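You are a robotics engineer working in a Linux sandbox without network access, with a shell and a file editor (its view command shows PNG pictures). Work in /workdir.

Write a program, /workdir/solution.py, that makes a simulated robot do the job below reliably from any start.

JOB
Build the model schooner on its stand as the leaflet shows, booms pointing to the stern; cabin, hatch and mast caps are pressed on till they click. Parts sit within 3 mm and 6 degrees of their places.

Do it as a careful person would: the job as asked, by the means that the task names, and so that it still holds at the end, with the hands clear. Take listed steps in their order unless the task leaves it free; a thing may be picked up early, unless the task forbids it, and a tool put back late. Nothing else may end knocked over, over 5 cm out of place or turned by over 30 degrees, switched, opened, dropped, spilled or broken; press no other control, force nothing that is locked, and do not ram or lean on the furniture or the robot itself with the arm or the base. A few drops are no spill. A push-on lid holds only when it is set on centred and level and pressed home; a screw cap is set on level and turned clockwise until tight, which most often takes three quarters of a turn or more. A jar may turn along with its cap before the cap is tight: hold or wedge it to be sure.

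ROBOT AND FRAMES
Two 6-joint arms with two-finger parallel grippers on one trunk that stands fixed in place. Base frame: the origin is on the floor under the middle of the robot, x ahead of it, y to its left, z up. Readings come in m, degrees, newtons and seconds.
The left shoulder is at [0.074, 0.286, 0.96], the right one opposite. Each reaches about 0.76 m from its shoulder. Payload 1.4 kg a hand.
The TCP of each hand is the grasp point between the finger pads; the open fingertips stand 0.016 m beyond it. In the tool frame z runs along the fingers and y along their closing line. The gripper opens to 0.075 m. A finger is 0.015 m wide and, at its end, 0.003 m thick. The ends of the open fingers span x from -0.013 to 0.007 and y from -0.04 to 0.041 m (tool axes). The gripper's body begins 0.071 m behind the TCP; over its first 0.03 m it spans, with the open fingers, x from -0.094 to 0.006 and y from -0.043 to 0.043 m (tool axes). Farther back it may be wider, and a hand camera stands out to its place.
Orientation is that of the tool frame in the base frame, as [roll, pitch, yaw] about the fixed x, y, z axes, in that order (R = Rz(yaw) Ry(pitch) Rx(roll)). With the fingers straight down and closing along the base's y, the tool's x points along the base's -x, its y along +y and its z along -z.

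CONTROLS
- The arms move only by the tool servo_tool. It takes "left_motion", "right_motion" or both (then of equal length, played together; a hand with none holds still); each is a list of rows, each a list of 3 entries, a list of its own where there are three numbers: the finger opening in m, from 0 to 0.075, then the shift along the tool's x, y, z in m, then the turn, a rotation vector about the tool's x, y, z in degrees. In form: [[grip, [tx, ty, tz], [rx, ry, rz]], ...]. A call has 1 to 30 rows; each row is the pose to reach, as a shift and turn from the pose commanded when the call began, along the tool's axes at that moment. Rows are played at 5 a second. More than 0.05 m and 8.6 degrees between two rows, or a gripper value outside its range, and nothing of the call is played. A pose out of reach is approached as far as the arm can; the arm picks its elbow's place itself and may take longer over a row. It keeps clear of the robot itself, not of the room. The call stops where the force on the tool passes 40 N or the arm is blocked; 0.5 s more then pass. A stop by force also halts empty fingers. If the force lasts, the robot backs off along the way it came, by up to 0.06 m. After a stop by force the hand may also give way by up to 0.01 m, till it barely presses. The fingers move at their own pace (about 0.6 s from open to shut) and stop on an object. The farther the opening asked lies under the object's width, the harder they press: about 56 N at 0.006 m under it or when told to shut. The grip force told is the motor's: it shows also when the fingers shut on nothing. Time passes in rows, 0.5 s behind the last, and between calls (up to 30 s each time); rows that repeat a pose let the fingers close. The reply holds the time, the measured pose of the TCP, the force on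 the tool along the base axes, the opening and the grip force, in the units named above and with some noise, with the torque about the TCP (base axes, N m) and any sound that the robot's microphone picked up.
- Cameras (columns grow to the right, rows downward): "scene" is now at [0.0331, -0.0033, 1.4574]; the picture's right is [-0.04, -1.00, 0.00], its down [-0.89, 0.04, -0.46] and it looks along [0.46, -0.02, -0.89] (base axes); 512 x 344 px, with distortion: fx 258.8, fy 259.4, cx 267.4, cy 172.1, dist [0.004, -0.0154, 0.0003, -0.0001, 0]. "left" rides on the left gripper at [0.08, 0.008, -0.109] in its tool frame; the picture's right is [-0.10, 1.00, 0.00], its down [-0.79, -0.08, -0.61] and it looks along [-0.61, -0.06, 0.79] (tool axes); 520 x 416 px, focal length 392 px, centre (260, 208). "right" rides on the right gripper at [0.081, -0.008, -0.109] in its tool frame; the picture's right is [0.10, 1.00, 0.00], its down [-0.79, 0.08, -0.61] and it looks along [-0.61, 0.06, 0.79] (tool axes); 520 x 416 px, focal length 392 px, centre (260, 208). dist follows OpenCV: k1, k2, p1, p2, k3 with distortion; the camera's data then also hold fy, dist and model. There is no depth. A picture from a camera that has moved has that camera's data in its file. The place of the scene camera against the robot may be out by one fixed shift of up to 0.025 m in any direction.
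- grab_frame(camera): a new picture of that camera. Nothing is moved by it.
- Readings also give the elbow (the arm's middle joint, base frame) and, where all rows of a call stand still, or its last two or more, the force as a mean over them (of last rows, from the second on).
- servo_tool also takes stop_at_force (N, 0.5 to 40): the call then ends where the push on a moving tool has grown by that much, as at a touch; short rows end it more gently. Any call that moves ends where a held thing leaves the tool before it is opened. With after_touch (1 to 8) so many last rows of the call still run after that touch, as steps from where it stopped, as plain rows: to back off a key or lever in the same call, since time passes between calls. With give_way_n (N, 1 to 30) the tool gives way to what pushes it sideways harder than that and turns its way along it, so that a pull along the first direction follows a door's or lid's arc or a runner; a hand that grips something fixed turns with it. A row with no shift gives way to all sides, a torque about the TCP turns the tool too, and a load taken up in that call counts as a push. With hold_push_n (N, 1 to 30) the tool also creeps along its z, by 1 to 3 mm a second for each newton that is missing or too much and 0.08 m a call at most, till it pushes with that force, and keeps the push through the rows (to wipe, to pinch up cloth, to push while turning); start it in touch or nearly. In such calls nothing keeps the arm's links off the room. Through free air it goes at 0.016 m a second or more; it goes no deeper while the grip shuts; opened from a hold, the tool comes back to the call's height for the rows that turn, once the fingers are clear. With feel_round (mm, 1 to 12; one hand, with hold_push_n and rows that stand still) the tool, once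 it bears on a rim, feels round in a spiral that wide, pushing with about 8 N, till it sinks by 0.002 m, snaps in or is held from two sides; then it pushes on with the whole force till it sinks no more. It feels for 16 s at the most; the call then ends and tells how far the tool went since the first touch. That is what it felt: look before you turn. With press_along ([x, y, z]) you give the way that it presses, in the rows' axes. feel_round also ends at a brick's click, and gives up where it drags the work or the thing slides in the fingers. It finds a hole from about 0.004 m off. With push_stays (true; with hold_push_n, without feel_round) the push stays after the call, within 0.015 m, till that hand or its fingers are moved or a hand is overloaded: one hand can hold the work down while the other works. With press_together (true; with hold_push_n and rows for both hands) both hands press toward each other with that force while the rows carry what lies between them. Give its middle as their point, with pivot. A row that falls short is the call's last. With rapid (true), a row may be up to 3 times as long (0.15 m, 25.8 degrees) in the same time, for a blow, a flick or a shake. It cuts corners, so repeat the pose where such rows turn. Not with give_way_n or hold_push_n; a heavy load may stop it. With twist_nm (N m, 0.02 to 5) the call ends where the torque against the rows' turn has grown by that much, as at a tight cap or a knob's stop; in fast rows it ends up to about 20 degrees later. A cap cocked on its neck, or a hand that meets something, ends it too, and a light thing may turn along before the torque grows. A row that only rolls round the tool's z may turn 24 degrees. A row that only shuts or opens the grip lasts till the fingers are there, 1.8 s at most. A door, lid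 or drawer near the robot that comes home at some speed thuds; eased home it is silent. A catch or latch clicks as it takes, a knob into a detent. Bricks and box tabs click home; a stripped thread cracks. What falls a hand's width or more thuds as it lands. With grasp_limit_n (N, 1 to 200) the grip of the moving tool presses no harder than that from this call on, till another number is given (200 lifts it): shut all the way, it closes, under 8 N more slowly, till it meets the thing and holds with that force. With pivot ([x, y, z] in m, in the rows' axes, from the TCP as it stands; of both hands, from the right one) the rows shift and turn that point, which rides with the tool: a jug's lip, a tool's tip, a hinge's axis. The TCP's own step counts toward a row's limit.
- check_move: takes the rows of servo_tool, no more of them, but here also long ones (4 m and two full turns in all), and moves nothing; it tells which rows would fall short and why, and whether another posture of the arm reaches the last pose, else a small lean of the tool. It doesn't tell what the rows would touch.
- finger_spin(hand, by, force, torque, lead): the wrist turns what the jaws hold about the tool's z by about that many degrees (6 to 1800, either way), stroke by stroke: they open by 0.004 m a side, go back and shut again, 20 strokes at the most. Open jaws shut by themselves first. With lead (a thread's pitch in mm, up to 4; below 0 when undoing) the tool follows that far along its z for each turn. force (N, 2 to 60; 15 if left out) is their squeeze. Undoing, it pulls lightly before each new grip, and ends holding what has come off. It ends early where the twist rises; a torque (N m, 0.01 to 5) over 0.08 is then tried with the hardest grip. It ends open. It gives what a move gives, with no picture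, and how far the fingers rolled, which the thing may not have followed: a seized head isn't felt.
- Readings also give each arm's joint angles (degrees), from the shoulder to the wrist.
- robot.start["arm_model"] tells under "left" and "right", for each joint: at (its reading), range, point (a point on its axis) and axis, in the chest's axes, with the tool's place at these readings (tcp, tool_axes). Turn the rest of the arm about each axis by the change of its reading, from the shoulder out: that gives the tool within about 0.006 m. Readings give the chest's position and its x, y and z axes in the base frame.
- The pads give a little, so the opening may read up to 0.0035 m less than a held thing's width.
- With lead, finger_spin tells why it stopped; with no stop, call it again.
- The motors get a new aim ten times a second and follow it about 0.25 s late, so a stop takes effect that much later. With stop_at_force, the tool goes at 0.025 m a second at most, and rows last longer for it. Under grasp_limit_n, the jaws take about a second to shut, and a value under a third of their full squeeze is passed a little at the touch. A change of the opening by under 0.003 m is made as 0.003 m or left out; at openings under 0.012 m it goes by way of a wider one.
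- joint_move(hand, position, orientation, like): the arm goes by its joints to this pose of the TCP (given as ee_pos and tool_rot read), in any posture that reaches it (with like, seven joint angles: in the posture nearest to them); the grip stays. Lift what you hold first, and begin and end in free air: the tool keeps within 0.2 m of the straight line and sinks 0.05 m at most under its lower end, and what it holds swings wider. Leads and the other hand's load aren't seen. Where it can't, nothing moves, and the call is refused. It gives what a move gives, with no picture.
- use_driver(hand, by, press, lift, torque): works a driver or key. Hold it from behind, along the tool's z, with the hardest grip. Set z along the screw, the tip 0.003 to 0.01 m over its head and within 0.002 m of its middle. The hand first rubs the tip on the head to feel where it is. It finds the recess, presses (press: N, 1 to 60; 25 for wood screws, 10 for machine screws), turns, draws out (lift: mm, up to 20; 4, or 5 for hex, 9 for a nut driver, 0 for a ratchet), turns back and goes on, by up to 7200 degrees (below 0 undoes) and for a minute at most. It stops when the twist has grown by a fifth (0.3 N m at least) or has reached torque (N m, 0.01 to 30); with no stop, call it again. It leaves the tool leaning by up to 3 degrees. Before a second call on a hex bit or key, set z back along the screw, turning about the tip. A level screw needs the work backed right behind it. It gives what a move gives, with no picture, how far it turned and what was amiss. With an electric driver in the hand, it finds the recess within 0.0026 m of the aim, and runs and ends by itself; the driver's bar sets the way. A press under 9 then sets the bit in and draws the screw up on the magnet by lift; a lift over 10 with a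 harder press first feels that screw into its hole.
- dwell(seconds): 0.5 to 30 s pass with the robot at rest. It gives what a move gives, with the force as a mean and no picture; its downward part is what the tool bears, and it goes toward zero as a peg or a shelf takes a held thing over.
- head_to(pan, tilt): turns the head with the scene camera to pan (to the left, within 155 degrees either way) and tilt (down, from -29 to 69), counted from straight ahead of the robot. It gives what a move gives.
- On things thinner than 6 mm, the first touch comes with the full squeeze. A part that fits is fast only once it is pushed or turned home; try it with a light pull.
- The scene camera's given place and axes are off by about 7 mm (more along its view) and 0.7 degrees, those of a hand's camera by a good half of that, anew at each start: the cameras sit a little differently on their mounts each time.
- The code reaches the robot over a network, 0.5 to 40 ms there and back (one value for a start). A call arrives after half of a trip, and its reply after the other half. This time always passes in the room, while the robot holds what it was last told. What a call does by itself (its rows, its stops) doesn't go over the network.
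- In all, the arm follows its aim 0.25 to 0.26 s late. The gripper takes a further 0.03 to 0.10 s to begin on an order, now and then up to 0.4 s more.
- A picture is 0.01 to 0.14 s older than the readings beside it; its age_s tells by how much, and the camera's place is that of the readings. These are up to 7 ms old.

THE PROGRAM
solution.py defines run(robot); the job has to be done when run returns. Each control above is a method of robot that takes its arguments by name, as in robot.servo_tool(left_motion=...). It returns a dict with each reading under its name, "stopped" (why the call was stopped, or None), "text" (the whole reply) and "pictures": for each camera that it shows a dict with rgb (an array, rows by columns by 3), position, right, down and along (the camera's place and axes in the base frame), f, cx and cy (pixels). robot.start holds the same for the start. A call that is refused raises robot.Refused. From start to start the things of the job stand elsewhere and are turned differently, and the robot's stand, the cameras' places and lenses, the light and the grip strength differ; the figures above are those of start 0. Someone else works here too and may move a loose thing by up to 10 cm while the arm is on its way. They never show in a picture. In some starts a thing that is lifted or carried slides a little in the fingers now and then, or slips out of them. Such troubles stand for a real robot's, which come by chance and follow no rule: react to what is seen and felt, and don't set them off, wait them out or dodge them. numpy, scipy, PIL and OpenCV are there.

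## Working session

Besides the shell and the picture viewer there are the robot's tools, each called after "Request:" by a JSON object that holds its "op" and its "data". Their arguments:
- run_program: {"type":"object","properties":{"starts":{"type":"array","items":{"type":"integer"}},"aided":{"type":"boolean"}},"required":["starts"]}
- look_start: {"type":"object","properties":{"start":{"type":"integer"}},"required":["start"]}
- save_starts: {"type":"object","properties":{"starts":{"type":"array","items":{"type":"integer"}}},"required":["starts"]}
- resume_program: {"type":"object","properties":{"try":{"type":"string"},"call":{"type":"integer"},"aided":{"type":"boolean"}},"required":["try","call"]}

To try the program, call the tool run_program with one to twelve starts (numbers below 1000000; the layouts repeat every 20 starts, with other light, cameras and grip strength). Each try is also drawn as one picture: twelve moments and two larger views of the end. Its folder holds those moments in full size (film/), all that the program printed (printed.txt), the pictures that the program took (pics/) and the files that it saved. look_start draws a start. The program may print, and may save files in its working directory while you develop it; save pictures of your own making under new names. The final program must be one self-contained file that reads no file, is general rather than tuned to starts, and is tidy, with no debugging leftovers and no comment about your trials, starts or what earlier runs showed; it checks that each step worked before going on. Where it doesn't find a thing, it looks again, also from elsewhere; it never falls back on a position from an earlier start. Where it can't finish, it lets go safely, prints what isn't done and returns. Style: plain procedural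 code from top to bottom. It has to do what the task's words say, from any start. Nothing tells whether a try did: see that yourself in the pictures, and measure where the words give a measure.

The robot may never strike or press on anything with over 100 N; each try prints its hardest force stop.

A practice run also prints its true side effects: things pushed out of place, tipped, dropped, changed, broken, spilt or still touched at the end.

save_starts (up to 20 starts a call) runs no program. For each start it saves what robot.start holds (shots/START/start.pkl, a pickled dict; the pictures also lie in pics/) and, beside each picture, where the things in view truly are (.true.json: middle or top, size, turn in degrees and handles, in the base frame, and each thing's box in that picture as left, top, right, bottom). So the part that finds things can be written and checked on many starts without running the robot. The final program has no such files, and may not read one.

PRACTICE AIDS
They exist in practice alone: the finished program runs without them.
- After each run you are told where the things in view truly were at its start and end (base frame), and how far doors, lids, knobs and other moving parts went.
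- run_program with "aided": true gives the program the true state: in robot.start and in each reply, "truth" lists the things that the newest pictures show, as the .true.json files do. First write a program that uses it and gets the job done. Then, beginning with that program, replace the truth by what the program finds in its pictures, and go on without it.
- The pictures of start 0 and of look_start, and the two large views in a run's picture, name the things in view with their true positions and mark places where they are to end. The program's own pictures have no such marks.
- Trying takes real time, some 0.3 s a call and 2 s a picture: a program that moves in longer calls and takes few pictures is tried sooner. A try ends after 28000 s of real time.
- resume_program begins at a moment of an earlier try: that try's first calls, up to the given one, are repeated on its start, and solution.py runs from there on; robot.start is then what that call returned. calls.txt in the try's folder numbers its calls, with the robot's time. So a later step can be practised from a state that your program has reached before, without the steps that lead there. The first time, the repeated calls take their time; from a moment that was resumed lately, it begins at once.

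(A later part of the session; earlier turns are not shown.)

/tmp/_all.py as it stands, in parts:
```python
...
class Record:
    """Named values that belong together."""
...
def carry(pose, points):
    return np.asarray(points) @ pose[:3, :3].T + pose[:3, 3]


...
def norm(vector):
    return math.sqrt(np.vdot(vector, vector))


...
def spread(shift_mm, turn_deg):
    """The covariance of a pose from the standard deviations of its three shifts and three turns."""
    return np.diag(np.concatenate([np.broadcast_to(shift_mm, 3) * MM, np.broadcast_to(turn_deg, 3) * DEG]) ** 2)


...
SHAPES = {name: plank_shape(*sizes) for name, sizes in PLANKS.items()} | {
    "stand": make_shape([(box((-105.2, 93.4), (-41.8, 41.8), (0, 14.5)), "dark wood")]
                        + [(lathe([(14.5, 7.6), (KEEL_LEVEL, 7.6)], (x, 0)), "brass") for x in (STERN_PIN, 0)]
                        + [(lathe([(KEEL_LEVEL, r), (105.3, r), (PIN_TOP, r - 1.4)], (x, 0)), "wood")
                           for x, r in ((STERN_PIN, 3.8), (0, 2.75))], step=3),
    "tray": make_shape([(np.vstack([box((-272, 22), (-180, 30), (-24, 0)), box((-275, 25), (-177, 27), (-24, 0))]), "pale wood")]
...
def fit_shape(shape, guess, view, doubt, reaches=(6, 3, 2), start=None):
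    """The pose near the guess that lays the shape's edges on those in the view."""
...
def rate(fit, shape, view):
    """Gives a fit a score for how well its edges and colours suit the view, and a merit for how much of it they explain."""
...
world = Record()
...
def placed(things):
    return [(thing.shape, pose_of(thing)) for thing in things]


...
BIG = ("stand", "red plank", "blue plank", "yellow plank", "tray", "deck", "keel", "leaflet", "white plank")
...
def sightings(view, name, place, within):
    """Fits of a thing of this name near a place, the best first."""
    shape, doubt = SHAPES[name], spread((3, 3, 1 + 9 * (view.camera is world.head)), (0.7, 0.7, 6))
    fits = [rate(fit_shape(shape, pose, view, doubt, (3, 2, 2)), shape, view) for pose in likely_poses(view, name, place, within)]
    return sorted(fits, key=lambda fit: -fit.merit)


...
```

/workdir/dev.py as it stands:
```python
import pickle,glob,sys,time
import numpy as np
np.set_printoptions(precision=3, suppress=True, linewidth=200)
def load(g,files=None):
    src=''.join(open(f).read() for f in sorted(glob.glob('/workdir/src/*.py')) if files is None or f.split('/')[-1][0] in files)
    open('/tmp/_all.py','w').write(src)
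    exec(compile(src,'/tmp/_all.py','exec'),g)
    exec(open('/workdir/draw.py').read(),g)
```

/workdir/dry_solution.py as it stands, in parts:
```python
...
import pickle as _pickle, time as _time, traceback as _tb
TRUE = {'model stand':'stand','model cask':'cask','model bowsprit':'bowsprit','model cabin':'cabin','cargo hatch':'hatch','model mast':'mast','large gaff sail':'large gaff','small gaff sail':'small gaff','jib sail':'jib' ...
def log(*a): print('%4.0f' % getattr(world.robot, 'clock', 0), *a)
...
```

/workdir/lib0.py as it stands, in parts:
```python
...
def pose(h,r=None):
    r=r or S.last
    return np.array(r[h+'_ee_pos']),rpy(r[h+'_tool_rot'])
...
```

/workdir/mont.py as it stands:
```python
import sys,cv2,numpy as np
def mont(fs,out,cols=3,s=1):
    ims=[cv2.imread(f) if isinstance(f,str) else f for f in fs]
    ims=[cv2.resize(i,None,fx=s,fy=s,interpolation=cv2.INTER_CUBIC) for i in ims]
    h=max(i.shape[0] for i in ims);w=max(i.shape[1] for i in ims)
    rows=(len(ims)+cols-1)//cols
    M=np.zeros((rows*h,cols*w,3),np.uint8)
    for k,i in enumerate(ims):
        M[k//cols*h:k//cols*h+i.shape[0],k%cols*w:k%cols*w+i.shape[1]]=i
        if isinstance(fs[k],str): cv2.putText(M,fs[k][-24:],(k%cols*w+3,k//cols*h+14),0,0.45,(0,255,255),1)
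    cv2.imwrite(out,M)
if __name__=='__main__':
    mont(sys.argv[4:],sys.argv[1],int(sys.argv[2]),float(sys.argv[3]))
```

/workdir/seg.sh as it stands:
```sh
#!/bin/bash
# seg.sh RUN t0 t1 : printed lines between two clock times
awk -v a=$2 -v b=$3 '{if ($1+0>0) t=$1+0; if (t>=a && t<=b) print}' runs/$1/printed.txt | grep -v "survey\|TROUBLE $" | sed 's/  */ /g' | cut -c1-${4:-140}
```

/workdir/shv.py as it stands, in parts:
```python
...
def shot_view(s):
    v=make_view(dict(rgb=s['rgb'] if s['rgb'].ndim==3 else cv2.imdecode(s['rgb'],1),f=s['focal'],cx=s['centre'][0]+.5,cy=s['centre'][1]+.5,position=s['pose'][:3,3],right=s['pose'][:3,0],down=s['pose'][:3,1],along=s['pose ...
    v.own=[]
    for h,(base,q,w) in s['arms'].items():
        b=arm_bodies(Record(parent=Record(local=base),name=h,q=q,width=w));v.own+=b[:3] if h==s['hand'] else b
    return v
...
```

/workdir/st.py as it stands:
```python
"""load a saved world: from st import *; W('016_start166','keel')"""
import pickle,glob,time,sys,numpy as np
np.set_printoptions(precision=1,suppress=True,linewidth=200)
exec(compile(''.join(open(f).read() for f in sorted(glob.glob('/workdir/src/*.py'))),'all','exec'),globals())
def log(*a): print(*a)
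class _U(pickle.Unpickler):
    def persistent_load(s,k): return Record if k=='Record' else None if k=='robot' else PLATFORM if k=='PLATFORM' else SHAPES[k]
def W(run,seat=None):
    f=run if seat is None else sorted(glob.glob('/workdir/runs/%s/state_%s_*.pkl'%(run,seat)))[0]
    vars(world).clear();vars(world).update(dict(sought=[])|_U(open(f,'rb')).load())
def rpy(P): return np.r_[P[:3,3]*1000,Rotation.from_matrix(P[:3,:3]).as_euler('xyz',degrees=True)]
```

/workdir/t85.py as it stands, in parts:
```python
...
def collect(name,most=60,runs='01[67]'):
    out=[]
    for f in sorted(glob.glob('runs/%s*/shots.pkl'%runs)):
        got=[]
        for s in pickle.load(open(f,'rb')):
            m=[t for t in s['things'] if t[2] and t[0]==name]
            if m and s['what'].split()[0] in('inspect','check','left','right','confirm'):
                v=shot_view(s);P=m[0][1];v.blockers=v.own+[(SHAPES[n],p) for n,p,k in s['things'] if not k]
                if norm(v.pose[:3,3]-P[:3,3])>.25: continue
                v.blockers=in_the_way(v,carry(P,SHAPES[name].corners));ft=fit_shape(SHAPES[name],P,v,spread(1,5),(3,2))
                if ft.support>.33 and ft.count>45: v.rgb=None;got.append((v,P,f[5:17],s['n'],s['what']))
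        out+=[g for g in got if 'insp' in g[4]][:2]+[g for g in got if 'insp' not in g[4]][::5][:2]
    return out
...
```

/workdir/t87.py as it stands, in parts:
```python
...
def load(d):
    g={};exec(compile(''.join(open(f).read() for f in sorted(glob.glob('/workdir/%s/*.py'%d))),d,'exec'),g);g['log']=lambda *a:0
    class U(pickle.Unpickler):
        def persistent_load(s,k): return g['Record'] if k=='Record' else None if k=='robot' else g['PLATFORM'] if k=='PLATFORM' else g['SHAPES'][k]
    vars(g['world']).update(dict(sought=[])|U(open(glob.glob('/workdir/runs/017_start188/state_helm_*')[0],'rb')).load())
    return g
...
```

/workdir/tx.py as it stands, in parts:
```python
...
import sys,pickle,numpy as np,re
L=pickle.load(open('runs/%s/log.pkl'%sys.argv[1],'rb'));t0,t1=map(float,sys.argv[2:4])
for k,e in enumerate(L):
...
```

```bash
cd /workdir && grep -h "seat hatch\|seat cabin" runs/018_*/printed.txt | cut -c1-130; cat > fin.py <<'E'
"""fin.py RUN : last true pose of each part in the deck's frame, as errors from the seats"""
import sys,pickle,glob,numpy as np
NOM={'black keel':(-10.5,0,-59),'red hull plank':(-7,0,-47),'white hull plank':(-4,0,-35),'yellow hull plank':(-2,0,-23),'blue hull plank':(-0.5,0,-11),'model helm':(-116,0,11.5),'model bowsprit':(134,0,5),'jib sail':(101.5,0,56),'model cabin':(-72,0,15),'cargo hatch':(0,0,12)}
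for d in sorted(glob.glob('runs/%s*'%sys.argv[1])):
    last={}
    for e in pickle.load(open(d+'/log.pkl','rb')):
        T=e['reply'].get('truth') or [];deck=next((t for t in T if t['name']=='model deck'),None)
        if not deck: continue
        a=np.radians(deck['yaw']);R=np.array([[np.cos(a),np.sin(a),0],[-np.sin(a),np.cos(a),0],[0,0,1]])
        for t in T:
            c=R@(np.array(t['centre'])-deck['centre'])*1000
            last[t['name'],c[0]>0 if 'mast' in t['name'] else c[1]>0 if 'cask' in t['name'] else 0]=c,(t['yaw']-deck['yaw']+180)%360-180,t['tilt']
    out=[]
    for (n,k),(c,y,t) in sorted(last.items()):
        if n in NOM:
            if 'cabin' in n or 'hatch' in n: y=(y+90)%180-90
            e=np.linalg.norm(c-NOM[n])
            if e>2 or abs(y)>2 or t>1: out.append('%s %.0fmm y%d t%d'%(n.replace('model ','')[:8],e,y,t))
        elif 'gaff' in n: out.append('%s y%d t%d'%(n[:5],y,t))
        elif n=='model mast': out.append('mast t%d'%t)
    print(d[-3:],' | '.join(out))
E
python fin.py 018
```

```text
1010   seat cabin [0.  0.1 0.8 0.  0.3 0.1] true [ 3.2 -2.8  1.2] yaw -1 tilt 0
1080   seat hatch [-0.1 -0.3  0.5  0.4  0.3 -1. ]
1002   seat cabin [ 0.4 -0.3  1.   0.1  0.7 -0.3]
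1077   seat hatch [ 0.1 -0.1  0.8  0.   2.3  1. ]
 976   seat cabin [ 0.2  0.   0.3 -0.5  0.7  0.1] true [-3.3 -5.8  1.6] yaw 0 tilt 0
1093   seat hatch [-0.   0.1  1.8  1.3  0.3  0.3] true [-3.2 -6.2  1.1] yaw -180 tilt 0
 849   seat cabin [ 0.2  0.1  0.4 -1.   0.3  0.3] true [-6.5  5.6  1. ] yaw -179 tilt 0
 936   seat hatch [ 0.2  0.2  0.8 -0.3  0.  -0.2]
1016   seat cabin [-0.1  0.   0.4  0.3  0.1  0.5]
1076   seat hatch [ 0.1  0.2  0.6 -0.   0.3  0.3]
 843   seat cabin [ 0.1 -0.2  1.4 -0.6  0.5 -0.2] true [ 1.  -2.9  1.2] yaw -1 tilt 0
 916   seat hatch [-0.1  0.   0.4 -2.9  0.2  0.8]
 973   seat cabin [0.1 0.  0.5 0.3 0.3 0. ] true [-0.5 10.3  1.3] yaw 0 tilt 0
1033   seat hatch [0.1 0.1 0.6 0.  0.5 0.2]
1069   seat cabin [ 0.1 -0.3  0.5  0.4  0.1 -0.2]
1349   seat hatch [ 0.1 -0.   0.5  3.   0.1  0.7]
1050   seat cabin [ 0.1 -0.1  0.8  0.   0.3 -0.4] true [8.8 1.2 1.1] yaw 0 tilt 0
1121   seat hatch [ 0.1 -0.   0.8 -0.2  0.1 -0.5]
 850   seat cabin [-0.   0.2  0.6 -0.4  0.3 -0. ] true [ 5.  -1.5  1.3] yaw 179 tilt 0
 922   seat hatch [-0.  -0.3  1.6 -2.   1.5 -0. ]
202 large y-2 t5 | mast t4 | mast t4 | small y-3 t4
204 jib sail 1mm y-3 t0 | large y-1 t4 | mast t4 | mast t4 | small y-4 t4
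207 large y0 t4 | mast t4 | mast t3 | small y-3 t4
211 large y-2 t5 | mast t4 | mast t3 | small y-1 t3
212 cargo ha 781mm y-34 t0 | large y1 t3 | bowsprit 0mm y4 t0 | cabin 562mm y86 t86 | mast t2 | mast t2 | small y0 t2
214 cargo ha 713mm y13 t0 | large y2 t4 | mast t4 | mast t3 | small y-1 t4
215 large y-2 t4 | mast t4 | mast t4 | small y-2 t4
216 large y-1 t5 | mast t4 | mast t3 | small y0 t4
217 jib sail 361mm y3 t0 | large y2 t1 | bowsprit 2mm y1 t0 | mast t0 | mast t0 | small y3 t1
219 large y-1 t4 | bowsprit 2mm y4 t0 | mast t3 | mast t3 | small y-1 t4
```

```bash
cd /workdir && python - <<'E'
import glob,cv2,numpy as np,os
ims=[]
for r in (202,204,207,211,212,214,216,219,215):
    P=sorted(glob.glob('runs/018_start%d/pics/*.png'%r),key=lambda f:int(os.path.basename(f).split('_')[0]))
    im=cv2.imread(P[-2 if r!=215 else -4]);cv2.putText(im,str(r),(5,20),0,.7,(0,255,255),2);ims.append(im)
cv2.imwrite('v/a.png',np.vstack([np.hstack(ims[i:i+3]) for i in (0,3,6)]))
E
```

```text
(no output)
```

View /workdir/v/a.png

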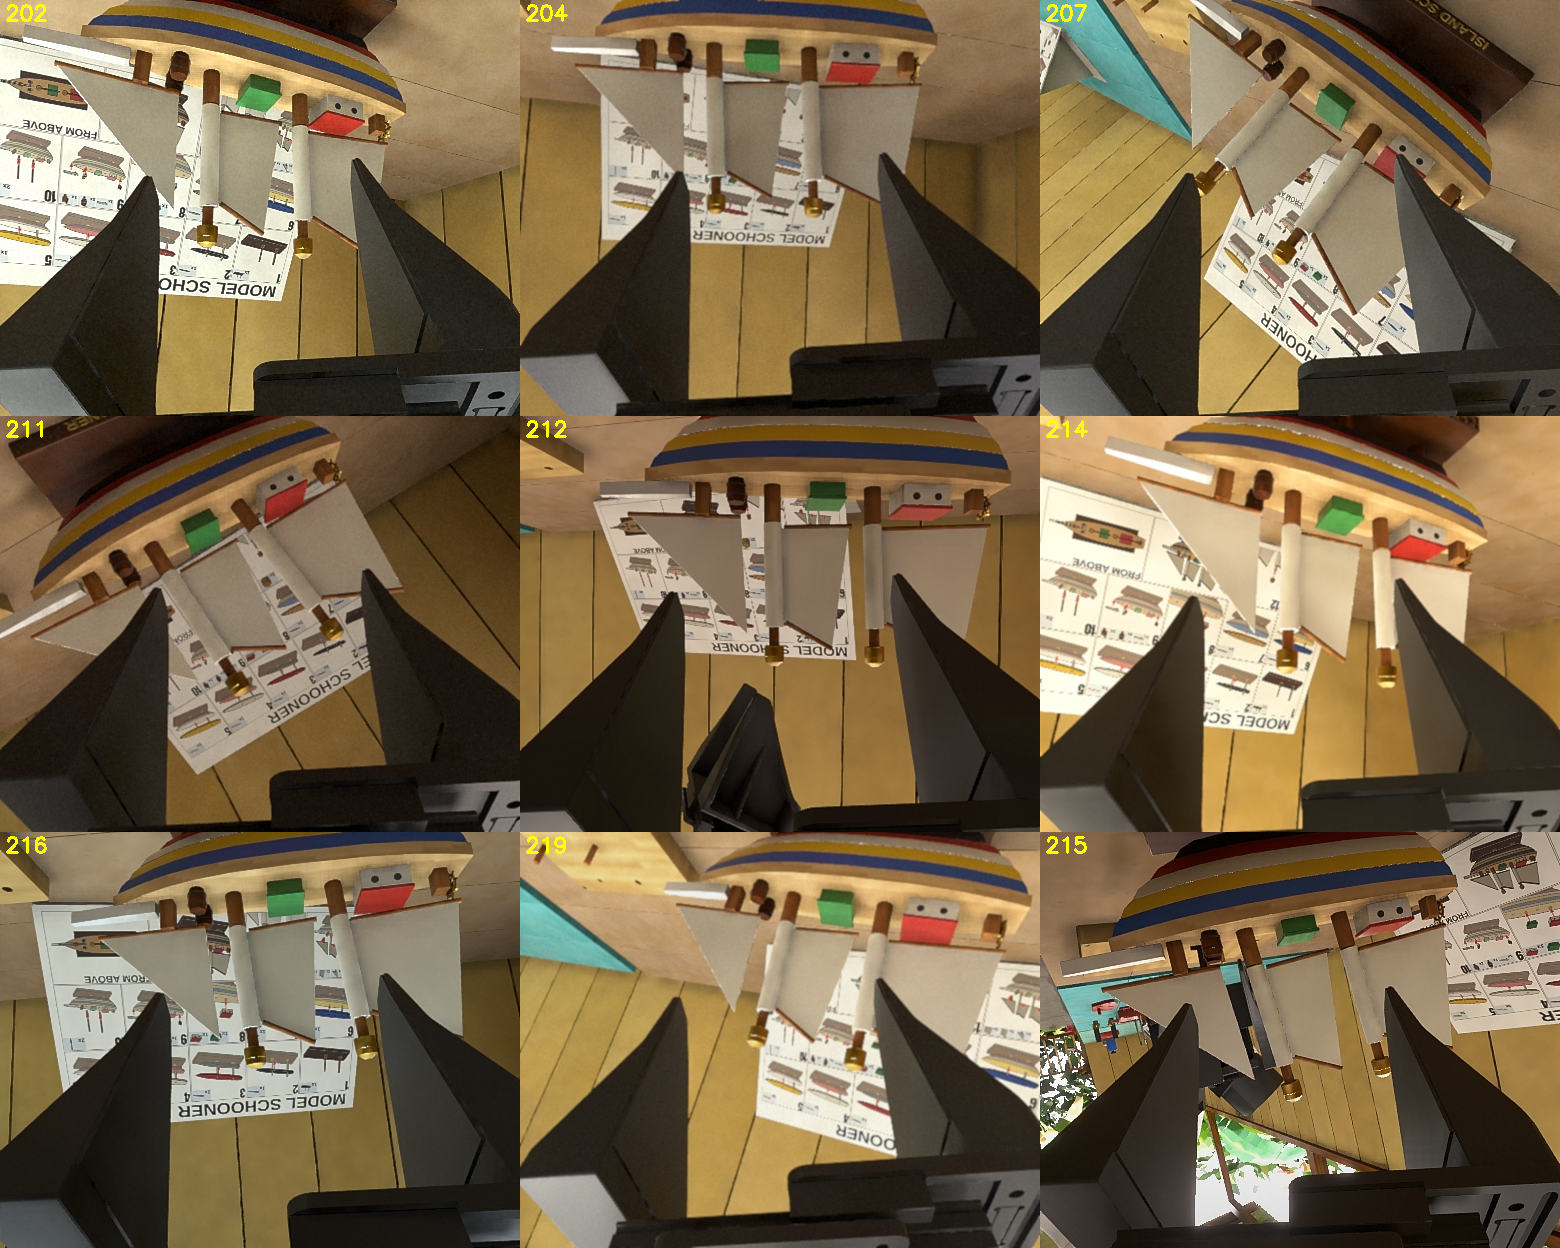

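```bash
cd /workdir && cat src/d_vision.py; cat shv.py | head -30
```

```text
# ---------------------------------------------------------------- fitting shapes to pictures

GREY = np.full(3, 1 / 3, np.float32)


def make_view(picture):
    """A picture without distortion; its pose and what blocks its sight are set by the caller."""
    rgb, focal, centre = picture["rgb"], picture["f"], np.array([picture["cx"], picture["cy"]]) - 0.5
    if "dist" in picture:
        old = np.array([[focal, 0, centre[0]], [0, picture["fy"], centre[1]], [0, 0, 1]])
        new = np.array([[focal, 0, centre[0]], [0, focal, centre[1]], [0, 0, 1]])
        rgb = cv2.undistort(rgb, old, np.asarray(picture["dist"], float), None, new)
    axes = Rotation.from_matrix(np.array([picture["right"], picture["down"], picture["along"]]).T).as_matrix()
    return Record(rgb=rgb, image=cv2.GaussianBlur(rgb.astype(np.float32), (0, 0), 0.6), focal=focal, centre=centre,
                  size=np.array(rgb.shape[1::-1]), pose=frame(picture["position"], axes), blockers=[], fields={})


def project(view, points):
    local = (np.asarray(points) - view.pose[:3, 3]) @ view.pose[:3, :3]
    return local[..., :2] / np.maximum(local[..., 2:], 1e-3) * view.focal + view.centre


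def on_level(view, pixels, height):
    """Where the rays through these pixels meet the level plane at that height."""
    flat = (np.asarray(pixels, float) - view.centre) / view.focal
    rays = np.concatenate([flat, np.ones_like(flat[..., :1])], -1) @ view.pose[:3, :3].T
    return view.pose[:3, 3] + rays * (height - view.pose[2, 3]) / np.minimum(rays[..., 2:], -1e-3)


def pixels_at(image, pixels):
    pixels = np.asarray(pixels, np.float32)
    return cv2.remap(image, pixels[..., 0], pixels[..., 1], cv2.INTER_LINEAR, borderMode=cv2.BORDER_REPLICATE)


def in_the_way(view, points):
    """The blockers that may come between the camera and these points."""
    if not view.blockers or not len(points):
        return []
    back = inverse(view.pose)[:3]
    x, y, depth = back[:, :3] @ points.T + back[:, 3:]
    x, y = x / depth, y / depth
    sides = np.array([(1, 0, -x.min()), (-1, 0, x.max()), (0, 1, -y.min()), (0, -1, y.max()), (0, 0, -1)]) @ back
    sides[4, 3] += depth.max()
    inside = np.array([shape.bounds @ pose.T for shape, pose in view.blockers]) @ sides.T > 0
    return itertools.compress(view.blockers, inside.any(1).all(1))


def in_sight(view, points):
    """Which points show in the view; lying on a blocker doesn't hide them."""
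    pixels, rays = project(view, points), view.pose[:3, 3] - points
    seen = np.logical_and(*((pixels > 3) & (pixels < view.size - 4)).T)
    points = points + rays * (2.2 * MM / lengths(rays))[:, None]
    for shape, pose in in_the_way(view, points[seen]):
        if seen.any():
            back = inverse(pose)
            seen[seen] = ~hidden_by(shape, carry(back, points[seen]), carry(back, view.pose[:3, 3]), 0.5 * MM)
    return seen


def visible_edges(shape, pose, view):
    """Edge points of the shape that the view shows: their indices, pixels and picture normals."""
    eye = carry(inverse(pose), view.pose[:3, 3])
    rays = eye - shape.points
    depths = lengths(rays)
    first, second = dots(rays, shape.first) / depths, dots(rays, shape.second) / depths
    outline = (first > 0) != (second > 0)
    index = np.flatnonzero(outline | ((shape.kinds > 0) & (first > 0.12) & (second > 0.12)))
    index = index[in_sight(view, carry(pose, shape.points[index]))]
    index = index[~hidden_by(shape, shape.points[index], eye, -0.15 * MM)]
    pixels = project(view, carry(pose, shape.points[index]))
    along = project(view, carry(pose, shape.points[index] + shape.tangents[index] * MM)) - pixels
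    length = lengths(along) + 1e-9
    weights = shape.shares[index] * np.minimum(1, length * depths[index] / (view.focal * MM))
    weights *= np.where(outline[index] | (shape.kinds[index] == 2), 1, 0.5)
    return Record(index=index, pixels=pixels, normals=along[:, ::-1] * (1, -1) / length[:, None], weights=weights)


def edge_profiles(view, edges, reach):
    """Edge strength, 0 to 1, across each edge point from -reach to reach pixels in half pixels."""
    offsets = np.arange(-2 * reach - 2, 2 * reach + 3) / 2
    across = edges.pixels[:, None] + offsets[:, None] * edges.normals[:, None]
    along = (edges.normals[:, ::-1] * (1, -1))[:, None] * 1.3
    left, middle, right = (pixels_at(view.image, across + k * along) for k in (-1, 0, 1))
    colours = (left + middle + right) / 3
    normal, lengthwise = lengths(colours[:, 4:] - colours[:, :-4]), lengths(right - left)[:, 2:-2]
    return np.maximum(normal - 0.35 * lengthwise, 0) / np.sqrt(colours[:, 2:-2] @ GREY + 15)


def edge_candidates(view, edges, reach):
    """Up to three likely places of each edge along its normal, with their strengths."""
    strength = edge_profiles(view, edges, reach)
    low, middle, high = strength[:, :-2], strength[:, 1:-1], strength[:, 2:]
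    peaks = np.where((middle >= low) & (middle > high), middle, 0)
    best = np.argsort(-peaks, axis=1)[:, :3]
    low, middle, high, peaks = (np.take_along_axis(a, best, 1) for a in (low, middle, high, peaks))
    fraction = np.clip((low - high) / np.minimum(2 * (low - 2 * middle + high), -1e-6), -0.5, 0.5)
    relative = np.sqrt(peaks / (peaks[:, :1] + 1e-6))
    return (best + 1 + fraction) / 2 - reach, peaks ** 2 / (peaks ** 2 + 1.0) * relative


def edge_slopes(view, pose, points, normals):
    """How far each edge point moves along its picture normal with each part of a nudge of the pose."""
    arms = points @ pose[:3, :3].T
    local = (arms + pose[:3, 3] - view.pose[:3, 3]) @ view.pose[:3, :3]
    rate = np.column_stack([normals, -dots(normals, local[:, :2]) / local[:, 2]]) * (view.focal / local[:, 2:])
    rate = rate @ view.pose[:3, :3].T
    return np.hstack([rate, np.cross(arms, rate)])


def fit_shape(shape, guess, view, doubt, reaches=(6, 3, 2), start=None):
    """The pose near the guess that lays the shape's edges on those in the view."""
    pose = guess if start is None else start
    prior = np.linalg.inv(doubt)
    fit = Record(pose=pose, support=0.0, count=0.0, information=np.zeros((6, 6)), pull=np.zeros(6))
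    for reach in reaches:
        edges = visible_edges(shape, pose, view)
        if edges.weights.sum() < 2:
            break
        places, strengths = edge_candidates(view, edges, reach)
        points, rows = shape.points[edges.index], np.arange(len(places))
        for width in np.maximum(reach * np.array([0.6, 0.4, 0.3, 0.22]), 0.7):
            gaps = places - dots(project(view, carry(pose, points)) - edges.pixels, edges.normals)[:, None]
            votes = strengths / (1 + (gaps / width) ** 2) ** 2
            pick = votes.argmax(1)
            weights = votes[rows, pick] * edges.weights
            fit.count, fit.support = edges.weights.sum(), weights.sum() / edges.weights.sum()
            weights *= 6 / (1 + weights.sum() / 30)
            slopes = edge_slopes(view, pose, points, edges.normals)
            fit.information, fit.pull = slopes.T @ (slopes * weights[:, None]), slopes.T @ (weights * gaps[rows, pick])
            step = np.linalg.solve(fit.information + prior, fit.pull + prior @ step_between(pose, guess))
            fit.pull -= fit.information @ step
            fit.pose = pose = nudged(pose, step)
    return fit


def edge_field(image, blur):
    """For each pixel how strongly an edge runs in which direction, as three layers."""
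    image = cv2.GaussianBlur(image, (0, 0), 0.7 * blur)
    dx, dy = (cv2.Sobel(image, -1, *order, scale=blur / 4) for order in ((1, 0), (0, 1)))
    field = np.array([dots(dx, dx), dots(dx, dy), dots(dy, dy)])
    return field / (field[0] + field[2] + 3 * (image @ GREY + 15))


def windows(layers, reach):
    """The square round each pixel of each layer."""
    padded = np.pad(layers, ((0, 0), (reach, reach), (reach, reach)))
    return np.moveaxis(np.lib.stride_tricks.sliding_window_view(padded, (2 * reach + 1,) * 2, axis=(1, 2)), 0, 2)


def edge_scores(squares, edges):
    """How much edge is found under these edge points, for each shift of them."""
    (u, v), (a, b) = edges.pixels.round().astype(int).T, edges.normals.T
    return np.tensordot(np.float32([a * a - 0.3, 2 * a * b, b * b - 0.3] * edges.weights).T, squares[v, u], 2)


def peak_of(scores):
    return np.array(np.unravel_index(scores.argmax(), scores.shape)[::-1])


def shift_scores(view, edges, reach):
    """How much of these edges is found in the view, for each shift of them up to that many pixels."""
    blur = max(1, round(reach / 16))
    if blur not in view.fields:
        view.fields[blur] = windows(edge_field(view.image, blur), 16 * blur + 8)
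    middle = slice(16 * blur + 8 - reach, 16 * blur + 9 + reach)
    return edge_scores(view.fields[blur][..., middle, middle], edges) / (edges.weights.sum() + 4)


PALETTE = {  # logarithms of red over green, of green over blue and of the brightness; how much the saturation varies
    "black": (0.05, 0.05, 4.5, 0), "red": (0.8, 0.11, 4.74, 0.2), "white": (0.05, 0.09, 5.35, 0),
    "yellow": (0.19, 1.15, 4.96, 0.2), "blue": (-0.28, -0.42, 4.7, 0.25), "green": (-0.42, 0.52, 4.76, 0.2),
    "pale wood": (0.23, 0.46, 4.97, 0.05), "wood": (0.44, 0.55, 4.6, 0.15), "dark wood": (0.41, 0.31, 4.2, 0.15),
    "brass": (0.35, 0.95, 4.7, 0.22), "cloth": (0.07, 0.14, 5.25, 0), "table": (0.22, 0.3, 4.73, 0.05)}


def likeness(pixels, colour):
    """How well these pixels go with a colour in any light, from 0 to 1."""
    red, green, blue = np.moveaxis(np.log(pixels + 12), -1, 0)
    *mean, varies = PALETTE[colour]
    ways = np.array([(0.05, 0.08, -0.42), (varies * mean[0], varies * mean[1], 0)])
    off = np.stack([red - green, green - blue, (red + green + blue) / 3], -1) - mean - 0.5 * ways[0]
    return np.exp(-dots(off @ np.linalg.inv(np.diag([0.06, 0.07, 0.2]) ** 2 + ways.T @ ways), off) / 2)


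def colour_share(pixels, colour):
    """How sure it is that these pixels have that colour and don't show the table or the tray; sunlight may bleach any colour."""
    own = likeness(pixels, colour)
    share = own / (own + 0.02 + sum(likeness(pixels, other) for other in ("table", "pale wood") if other != colour))
    return np.float32(np.maximum(share, (0.5 + 0.1 * (pixels[..., 1] > 240)) * (pixels[..., 0] > 241)))


def visible_skin(shape, pose, view):
    """The pixels of surface points that the view shows, and their colours."""
    eye = carry(inverse(pose), view.pose[:3, 3])
    rays = eye - shape.skin[:, :3]
    facing = dots(rays, shape.skin[:, 3:6]) / lengths(rays)
    skin = shape.skin[facing > 0.15 + 0.7 * (np.arange(len(rays)) * 0.618 % 1)]
    skin = skin[in_sight(view, carry(pose, skin[:, :3])) & ~hidden_by(shape, skin[:, :3], eye, -0.15 * MM)]
    return project(view, carry(pose, skin[:, :3])), np.array([solid.colour for solid in shape.solids])[skin[:, 6].astype(int)]


def rate(fit, shape, view):
    """Gives a fit a score for how well its edges and colours suit the view, and a merit for how much of it they explain."""
    pixels, colours = visible_skin(shape, fit.pose, view)
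    coloured = sum(colour_share(pixels_at(view.image, pixels[colours == colour][None]), colour).sum() for colour in set(colours))
    fit.score = fit.support * fit.count / (fit.count + 4) + 0.4 * coloured / max(len(pixels), 1)
    fit.merit = (fit.support - 0.25) * fit.count + 0.3 * (coloured - 0.4 * len(pixels))
    return fit


"""shv.py RUN scale cols n[:half] ...  -> v/a.png (overlay of the believed state on logged pictures)"""
import dev;dev.load(globals());from dev import *
from mont import mont
def shot_view(s):
    v=make_view(dict(rgb=s['rgb'] if s['rgb'].ndim==3 else cv2.imdecode(s['rgb'],1),f=s['focal'],cx=s['centre'][0]+.5,cy=s['centre'][1]+.5,position=s['pose'][:3,3],right=s['pose'][:3,0],down=s['pose'][:3,1],along=s['pose'][:3,2]))
    v.own=[]
    for h,(base,q,w) in s['arms'].items():
        b=arm_bodies(Record(parent=Record(local=base),name=h,q=q,width=w));v.own+=b[:3] if h==s['hand'] else b
    return v
def draw(s,scale,half=None,bare=False):
    v=shot_view(s);T=[(SHAPES[n],p,m) for n,p,m in s['things']];main=[t for t in T if t[2]] or T[:1]
    crop=None
    if half: c=np.clip(project(v,carry(main[0][1],main[0][0].centre*(.3 if main[0][0].radius>.04 else 1))),half,v.size-half);crop=(c[0]-half,c[1]-half,c[0]+half,c[1]+half)
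    im=overlay(v,[],scale,crop,flip=False);x0,y0=(int(crop[0]),int(crop[1])) if crop else (0,0)
    for t in ([] if bare else T):
        v.blockers=v.own+[u[:2] for u in T if u is not t]
        for p in (visible_edges(t[0],t[1],v).pixels-(x0,y0)+.5)*scale-.5: cv2.circle(im,(int(p[0]*8),int(p[1]*8)),7,(0,255,0) if t[2] else (255,0,255),-1,cv2.LINE_AA,3)
    if s['hand']!='scene': im=np.ascontiguousarray(im[::-1,::-1])
    cv2.putText(im,'%d %s %s'%(s['n'],s['what'],s['thing']),(3,12),0,.42,(0,255,255),1);return im
if __name__=='__main__':
    ims=[];scale=float(sys.argv[1]);cols=int(sys.argv[2])
    for a in sys.argv[3:]:
        if '_start' in a: S={s['n']:s for s in pickle.load(open('runs/'+a+'/shots.pkl','rb'))};continue
        n,*h=a.rstrip('b').split(':');ims.append(draw(S[int(n)],scale,int(h[0]) if h else None,a.endswith('b')))
    mont(ims,'v/a.png',cols)
```

```bash
cd /workdir && export OMP_NUM_THREADS=1 OPENBLAS_NUM_THREADS=1; cat > t92.py <<'E'
"""for put down / hover / confirm shots of small parts: merit of believed pose vs. best other rest"""
from st import *
from shv import shot_view
TRUE = {'model cask':'cask','model bowsprit':'bowsprit','model cabin':'cabin','cargo hatch':'hatch','model mast':'mast','large gaff sail':'large gaff','small gaff sail':'small gaff','jib sail':'jib','model helm':'helm','mast cap':'cap'}
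for d in sorted(glob.glob('runs/%s*'%sys.argv[1])):
    try: S=pickle.load(open(d+'/shots.pkl','rb'));L={e['pic']:e['reply'].get('truth') for e in pickle.load(open(d+'/log.pkl','rb')) if e['call']=='grab_frame'}
    except Exception: continue
    for s in S:
        if s['what'] in sys.argv[2:] and s['thing'] not in BIG:
            v=shot_view(s);v.camera=1;world.head=None
            world.things=[Record(name=n,shape=SHAPES[n],local=p,parent=None) for n,p,m in s['things'] if not m]
            n,p=[(n,p) for n,p,m in s['things'] if m][0];sh=SHAPES[n];v.blockers=v.own+placed(world.things)
            f=rate(fit_shape(sh,p,v,spread((3,3,1),(.7,.7,6)),(3,2,2)),sh,v);t0=time.time()
            F=[g for g in sightings(v,n,carry(p,sh.centre),0.015) if g.pose[2,:3]@p[2,:3]<0.8]
            tr=min((t for t in L[s['n']] if TRUE.get(t['name'])==n),key=lambda t:norm(t['centre']-carry(p,sh.centre)),default={})
            print(d[-3:],s['n'],s['what'],n,'own %.2f %.0f (n%.0f)'%(f.score,f.merit,f.count),*['other %.2f %.0f'%(g.score,g.merit) for g in F[:1]],'tilt',round(np.degrees(np.arccos(p[2,2]))),tr.get('tilt'),'%.1fs'%(time.time()-t0),'<<<' if F and F[0].merit>f.merit else '')
E
python t92.py 018 "put down" > v/t92a.txt & python t92.py 017 "put down" > v/t92b.txt; wait; cat v/t92a.txt v/t92b.txt
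```

```text
202 67 put down cask own 0.74 18 (n51) other 0.52 4 tilt 93 96 0.2s 
202 198 put down large gaff own 0.87 79 (n195) other 0.28 -19 tilt 1 1 0.6s 
202 203 put down mast own 0.88 52 (n130) tilt 91 91 0.2s 
202 224 put down helm own 0.19 -13 (n75) other 0.51 5 tilt 90 90 0.7s <<<
204 214 put down mast own 0.82 47 (n132) tilt 92 91 0.2s 
204 219 put down mast own 0.77 43 (n133) tilt 91 91 0.2s 
204 223 put down helm own 0.59 12 (n64) other 0.65 10 tilt 90 90 0.7s 
204 259 put down bowsprit own 1.13 90 (n135) other 0.78 46 tilt 9 9 0.5s 
204 334 put down small gaff own 0.88 51 (n111) other 0.35 -10 tilt 1 1 0.5s 
207 182 put down helm own 0.63 15 (n69) other 0.64 16 tilt 90 90 0.7s <<<
207 187 put down helm own 0.73 20 (n66) other 0.50 6 tilt 90 90 0.6s 
211 167 put down helm own 0.66 15 (n69) other 0.57 9 tilt 90 90 0.7s 
211 194 put down mast own 0.77 31 (n119) other 0.76 31 tilt 91 91 0.2s 
211 199 put down bowsprit own 0.88 32 (n76) other 0.60 12 tilt 9 9 0.7s 
211 216 put down cask own 0.23 -8 (n53) other 0.78 20 tilt 44 96 0.1s <<<
211 239 put down cask own 0.78 19 (n57) other 0.47 2 tilt 93 96 0.1s 
212 44 put down bowsprit own 1.09 58 (n91) other 0.65 24 tilt 9 9 0.6s 
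212 185 put down helm own 0.58 9 (n54) other 0.51 6 tilt 90 90 0.7s 
214 167 put down helm own 0.73 19 (n65) other 0.52 6 tilt 90 90 0.6s 
215 67 put down helm own 0.71 17 (n53) other 0.53 8 tilt 90 90 0.5s 
215 215 put down bowsprit own 0.15 -17 (n73) other 0.82 44 tilt 9 90 0.6s <<<
215 410 put down bowsprit own 0.93 75 (n149) other 0.88 62 tilt 90 90 0.6s 
215 428 put down bowsprit own 0.99 48 (n88) other 0.77 33 tilt 9 9 0.6s 
215 563 put down jib own 0.90 77 (n165) other 0.60 29 tilt 93 95 0.4s 
216 188 put down hatch own 0.32 -10 (n114) other 0.90 39 tilt 85 None 0.4s <<<
216 201 put down hatch own 0.29 -13 (n115) other 0.68 19 tilt 85 None 0.4s <<<
216 229 put down helm own 0.55 9 (n60) other 0.45 3 tilt 90 90 0.5s 
216 250 put down small gaff own 0.93 52 (n112) other 0.30 -12 tilt 1 1 0.3s 
216 266 put down bowsprit own 0.32 -13 (n97) other 0.89 38 tilt 9 90 0.4s <<<
216 285 put down bowsprit own 1.06 49 (n80) other 0.56 13 tilt 9 9 0.4s 
217 161 put down cabin own 1.03 67 (n111) other 0.77 33 tilt 86 None 0.7s 
217 252 put down cask own 0.80 19 (n51) other 0.58 6 tilt 93 96 0.1s 
180 178 put down small gaff own 1.01 66 (n129) other 0.39 -8 tilt 0 1 0.6s 
180 183 put down cabin own 0.88 55 (n136) other 0.54 19 tilt 180 None 0.9s 
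180 188 put down cabin own 0.91 53 (n119) other 0.66 15 tilt 180 180 0.5s 
180 193 put down cabin own 0.59 31 (n136) other 0.33 0 tilt 86 86 0.8s 
180 228 put down helm own 0.74 21 (n74) other 0.72 21 tilt 90 90 0.6s 
180 233 put down helm own 0.66 15 (n66) other 0.57 9 tilt 90 90 0.6s 
180 254 put down bowsprit own 0.97 82 (n149) other 0.95 73 tilt 91 90 0.7s 
180 367 put down small gaff own 1.04 61 (n113) other 0.30 -20 tilt 0 1 0.4s 
181 95 put down cabin own 0.96 61 (n99) other 0.59 20 tilt 0 0 0.7s 
181 300 put down helm own 0.58 12 (n66) other 0.48 4 tilt 90 90 0.7s 
181 305 put down helm own 0.68 18 (n67) other 0.51 5 tilt 90 90 0.6s 
181 338 put down cask own 0.50 8 (n55) other 0.30 -3 tilt 93 96 0.1s 
186 351 put down cask own 0.74 15 (n46) other 0.28 -6 tilt 93 96 0.1s 
188 80 put down helm own 0.67 15 (n54) other 0.60 13 tilt 90 90 0.8s 
188 235 put down bowsprit own 1.02 62 (n115) other 1.01 49 tilt 180 180 0.6s 
188 240 put down bowsprit own 0.87 66 (n143) other 0.84 57 tilt 90 90 0.5s 
188 261 put down small gaff own 0.97 51 (n111) other 0.30 -18 tilt 1 1 0.4s 
188 275 put down cask own 0.79 21 (n57) other 0.78 20 tilt 93 96 0.1s 
193 49 put down cask own 0.69 8 (n30) other 0.57 5 tilt 93 96 0.1s 
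193 67 put down cask own 0.78 20 (n57) other 0.49 2 tilt 93 96 0.1s 
193 231 put down mast own 0.80 35 (n120) other 0.73 28 tilt 91 91 0.2s 
198 65 put down cabin own 0.99 65 (n99) other 0.60 19 tilt 0 None 0.7s 
198 196 put down mast own 0.88 44 (n110) tilt 92 91 0.2s 
198 201 put down helm own 0.67 18 (n67) other 0.54 7 tilt 90 90 0.7s 
198 233 put down bowsprit own 1.05 61 (n107) other 0.82 36 tilt 180 180 0.5s 
198 238 put down bowsprit own 1.03 66 (n120) other 0.86 41 tilt 180 180 0.5s 
198 243 put down bowsprit own 1.17 106 (n147) other 1.07 87 tilt 90 90 0.5s 
```

```bash
cd /workdir && ./seg.sh 018_start216 1069 1300 150 | grep -v "grip miss"; python shv.py 1 3 018_start216 186 187 188 199 200 201; ./seg.sh 018_start215 1320 1395 150| grep -v "grip miss\|run in"
```

```text
1069 #182 check cabin 0.57/0.70/28 s1 deck BAD 0.34/0.62/27 s0 n4 bad deck
1069 #183 check cabin 0.70/1.01/93 s10 deck 0.70/0.98/114 s0 n13
1069 seat cabin [ 0.1 -0.3 0.5 0.4 0.1 -0.2]
1069 FITTED cabin
1069 hatch right legs 2 lean value 11.8 width 27.5 tilt 29 to [ 337.1 -105.8 758.4]
1087 #184 hover hatch 0.58/0.89/111 s6 n3
1090 #185 hover hatch 0.64/0.93/95 s6 n3
1094 width 26.6 of 27.5 moved [-1.2 -0.4 -1. ]
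1095 #186 lifted hatch 0.70/0.95/82 s4 n3
1102 #187 over hatch 0.67/0.65/77 s7 n10
1108 put [ 1.3 -0.1 0.6 0.2 -0.5 0.1]
1112 #188 put down hatch BAD 0.23/0.39/102 s12 n10
Trouble: the hatch hasn't got to its place
1121 #189 confirm hatch BAD 0.20/0.48/94 s3 n9
1128 #190 confirm hatch BAD 0.15/0.28/89 s1 n3
1164 inspect hatch [355.2 -94.7 752.9] #195 #196 hatch 0.62/0.94/50 hatch 0.62/0.93/50
1164 THINGS missing [] off ('stand', array([ 4, -1, 0])) ('cap',) ('cap',) ('cask', array([ 3, -2, 0])) ('hatch',)
1164 hatch left legs 2 lean value 12.7 width 27.5 tilt 24 to [357.5 147.8 758.4]
1179 #197 hover hatch 0.82/1.02/111 s1 n2
1182 #198 hover hatch 0.79/0.92/111 s2 n2 bad tray
1188 width 27.0 of 27.5 moved [ 0.7 0.7 -0.7]
1190 #199 lifted hatch 0.67/0.80/73 s4 n2 bad tray
1197 #200 over hatch 0.65/0.88/84 s2 n7
1201 put [-0.1 -0. -0.4 0.2 0. -0. ]
1206 #201 put down hatch BAD 0.18/0.32/101 s1 n6 bad white 
Trouble: the hatch hasn't got to its place
1218 #202 confirm hatch BAD 0.09/0.20/104 s8 n16 bad red pl keel blue p
1222 #203 confirm hatch BAD 0.20/0.41/93 s17 n8
1261 inspect hatch [361.6 163.5 739.6] #207 #208 hatch 0.55/0.91/46 hatch 0.54/0.90/43
1261 THINGS missing [] off ('stand', array([ 4, -1, 0])) ('cap',) ('cap',) ('cask', array([ 3, -2, 0])) ('hatch',)
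1261 hatch left legs 1 value 4.4 width 31.3 tilt 13 to [467.4 64.9 837.8]
1266 #209 hover hatch 0.55/0.88/85 s8 n7
1269 #210 hover hatch 0.54/0.87/85 s3 n5 bad keel
1278 width 30.6 of 31.3 moved [2.7 1.8 5.6]
1280 #211 lifted hatch 0.57/0.76/71 s3 n5 bad keel
1286 #212 over hatch 0.73/0.97/70 s2 deck 0.59/0.89/103 s7 n7
1294 #213 right hatch 0.56/0.84/54 s3 deck 0.78/1.03/82 s4 n9
1294 seen [-0.5 -0.6 6.2]
1320 #241 check cask 0.64/0.89/30 s6 deck 0.81/1.05/107 s1 n20 err [ 1 10 0]
1320 #242 check cask 0.47/0.75/32 s4 deck 0.65/0.90/128 s3 n9 err [ 1 10 0]
1320 seat cask [ 0.3 -0. -0. 0.1 0.5 0. ] true [ 1.3 10.4 0.4] yaw 117 tilt 0
1320 FITTED port cask
1320 cask right legs 1 value 3.6 width 13.7 tilt 19 to [471.5 10. 837.8]
1331 #243 hover cask 0.56/0.77/46 s0 n2 err [ 3 10 -1]
1333 #244 hover cask 0.58/0.77/47 s1 n2 err [ 3 10 -1]
1342 width 12.3 of 13.7 moved [-0.1 -0.8 -0.1]
1343 #245 lifted cask 0.77/0.83/30 s1 n2 err [ 3 10 0]
1349 #246 over cask 0.68/0.87/29 s0 deck 0.62/0.84/134 s1 n11 err [ 0 11 0]
1358 #247 left cask 0.63/0.85/36 s1 deck 0.78/1.05/117 s1 n20 err [ 0 11 0]
1358 seen [1.1 0.1 7.3]
1362 #248 left cask 0.64/0.91/45 s2 deck 0.55/0.80/55 s0 n20 err [-1 11 0]
1362 seen [ 1.3 -0.1 7.5]
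1368 #249 left cask 0.64/0.90/45 s1 deck 0.54/0.72/54 s0 n20 bad hatch err [ 0 11 0]
1368 #250 right cask 0.72/0.91/29 s2 deck 0.64/0.86/131 s2 n12 err [ 0 11 0]
1368 seen [-1. 0.1 7.3]
1375 #251 left cask 0.61/0.90/46 s1 deck 0.54/0.75/54 s0 n20 bad hatch err [ 0 11 -1]
1375 #252 right cask 0.72/0.89/29 s1 deck 0.65/0.85/130 s2 n11 err [ 0 11 -1]
1375 seen [ 0.1 -0.4 5.8]
1379 peck 0 0 [-1.7 0.8 -1. ]
1381 peck 0 2.5 [-1.4 0.9 -1.9]
1381 slipped cask None 0.61 0.78 [-1. -0. -1.7 -0. -2.4 -0.1]
1381 #253 left cask 0.53/0.78/24 s2 deck 0.58/0.74/56 s6 n19 err [ 0 10 -1]
1381 #254 right cask 0.60/0.76/26 s3 deck 0.59/0.75/131 s11 n11 bad keel err [ 0 10 -1]
1381 seen [-3.3 1.4 0.3]
Trouble: out of the right arm's reach
1385 cask right legs 2 value 8.9 width 13.7 tilt 19 to [ 396.3 -278.2 764.3]
```

View /workdir/v/a.png

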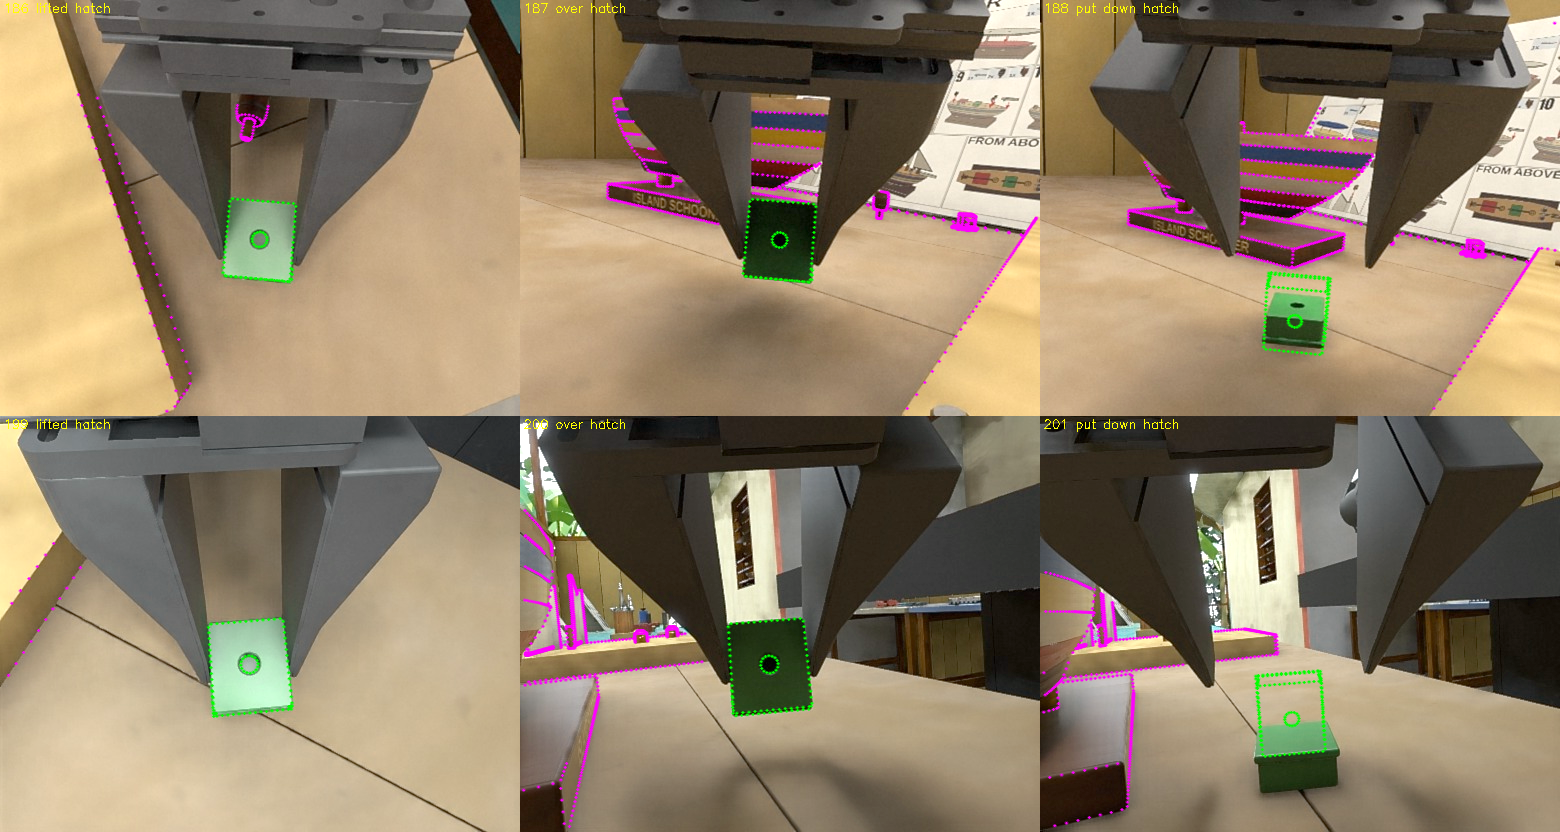

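```bash
cd /workdir && export OMP_NUM_THREADS=1 OPENBLAS_NUM_THREADS=1; python t92.py 018 "hover" > v/t92a.txt & python t92.py 017 "hover" > v/t92b.txt; wait; cat v/t92a.txt v/t92b.txt | wc -l;  cat v/t92a.txt v/t92b.txt | grep "<<<"; grep -h bowsprit v/t92a.txt v/t92b.txt | awk '{printf "%s:%s %s/%s t%s,%s; ", $1,$2,$7,$11,$13,$14}'
```

```text
685
202 212 hover helm own 0.78 9 (n26) other 0.69 10 tilt 92 90 0.4s <<<
207 221 hover cask own 0.00 0 (n0) other 0.16 0 tilt 0 None 0.1s <<<
211 266 hover mast own 0.82 41 (n129) other 0.82 43 tilt 92 91 0.2s <<<
211 267 hover mast own 0.76 36 (n134) other 0.76 37 tilt 92 91 0.2s <<<
212 187 hover helm own 0.68 14 (n61) other 0.64 14 tilt 90 90 0.7s <<<
215 217 hover bowsprit own 0.71 24 (n103) other 1.17 91 tilt 9 90 0.5s <<<
215 218 hover bowsprit own 0.71 25 (n103) other 1.11 83 tilt 9 90 0.6s <<<
215 262 hover cask own 0.72 12 (n32) other 0.61 12 tilt 0 0 0.1s <<<
181 435 hover large gaff own 0.35 -12 (n84) other 0.35 -3 tilt 2 5 0.4s <<<
181 436 hover large gaff own 0.37 -10 (n85) other 0.12 -5 tilt 2 5 0.5s <<<
186 347 hover cask own 0.66 9 (n46) other 0.77 13 tilt 180 180 0.1s <<<
186 348 hover cask own 0.63 8 (n46) other 0.73 11 tilt 180 180 0.1s <<<
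188 277 hover cask own 0.77 21 (n57) other 0.82 23 tilt 93 96 0.2s <<<
190 66 hover helm own 0.69 12 (n35) other 0.56 12 tilt 89 90 0.7s <<<
193 299 hover cask own 0.81 12 (n29) other 0.84 13 tilt 94 96 0.1s <<<
202:259 25/11 t9,9; 202:260 27/12 t9,9; 204:252 46/36 t10,9; 204:253 46/34 t10,9; 204:255 46/32 t10,9; 204:256 43/26 t10,9; 204:260 68/51 t9,9; 204:261 72/51 t9,9; 207:203 56/47 t9,9; 207:204 49/42 t9,9; 211:195 36/10 t9,9; 211:196 32/12 t9,9; 211:200 66/42 t9,9; 211:201 64/41 t9,9; 212:40 61/52 t9,9; 212:41 60/55 t9,9; 212:213 36/2 t9,9; 212:214 34/6 t9,9; 214:194 55/44 t10,9; 214:195 54/38 t10,9; 215:211 32/1 t10,9; 215:212 34/1 t10,9; 215:217 24/91 t9,90; 215:218 25/83 t9,90; 215:406 94/73 t87,90; 215:407 91/69 t87,90; 215:411 69/56 t90,90; 215:412 67/55 t90,90; 215:424 62/57 t0,0; 215:425 60/54 t0,0; 215:429 41/12 t9,9; 215:430 37/9 t9,9; 216:263 51/11 t9,9; 216:264 44/11 t9,9; 216:271 85/71 t89,90; 216:272 89/75 t89,90; 216:281 52/40 t0,0; 216:282 47/38 t0,0; 216:286 69/52 t9,9; 216:287 67/53 t9,9; 216:298 55/45 t1,0; 216:299 50/39 t1,0; 217:212 70/49 t9,9; 217:213 62/37 t9,9; 219:205 59/45 t9,9; 219:206 59/44 t9,9; 180:251 63/49 t90,90; 180:252 63/47 t90,90; 180:255 77/39 t91,90; 180:256 76/39 t91,90; 180:267 53/6 t2,5; 180:268 54/-1 t3,5; 181:318 60/50 t9,9; 181:319 67/42 t9,9; 186:331 40/10 t9,9; 186:332 38/9 t9,9; 188:231 64/46 t178,180; 188:232 63/41 t178,180; 188:236 74/60 t180,180; 188:237 74/60 t180,180; 188:241 65/57 t90,90; 188:242 69/63 t90,90; 190:210 81/65 t87,90; 190:211 79/74 t87,90; 190:220 60/8 t0,5; 190:221 54/6 t1,5; 193:262 23/-0 t10,9; 193:263 21/1 t10,9; 193:272 63/61 t1,0; 193:273 63/58 t0,0; 198:230 64/39 t179,180; 198:231 65/39 t179,180; 198:234 63/36 t180,180; 198:235 66/30 t180,180; 198:239 38/14 t180,180; 198:240 38/5 t180,180; 198:244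 74/60 t90,90; 198:245 61/50 t90,90; 198:254 55/12 t0,5; 198:255 57/13 t0,5; 
```

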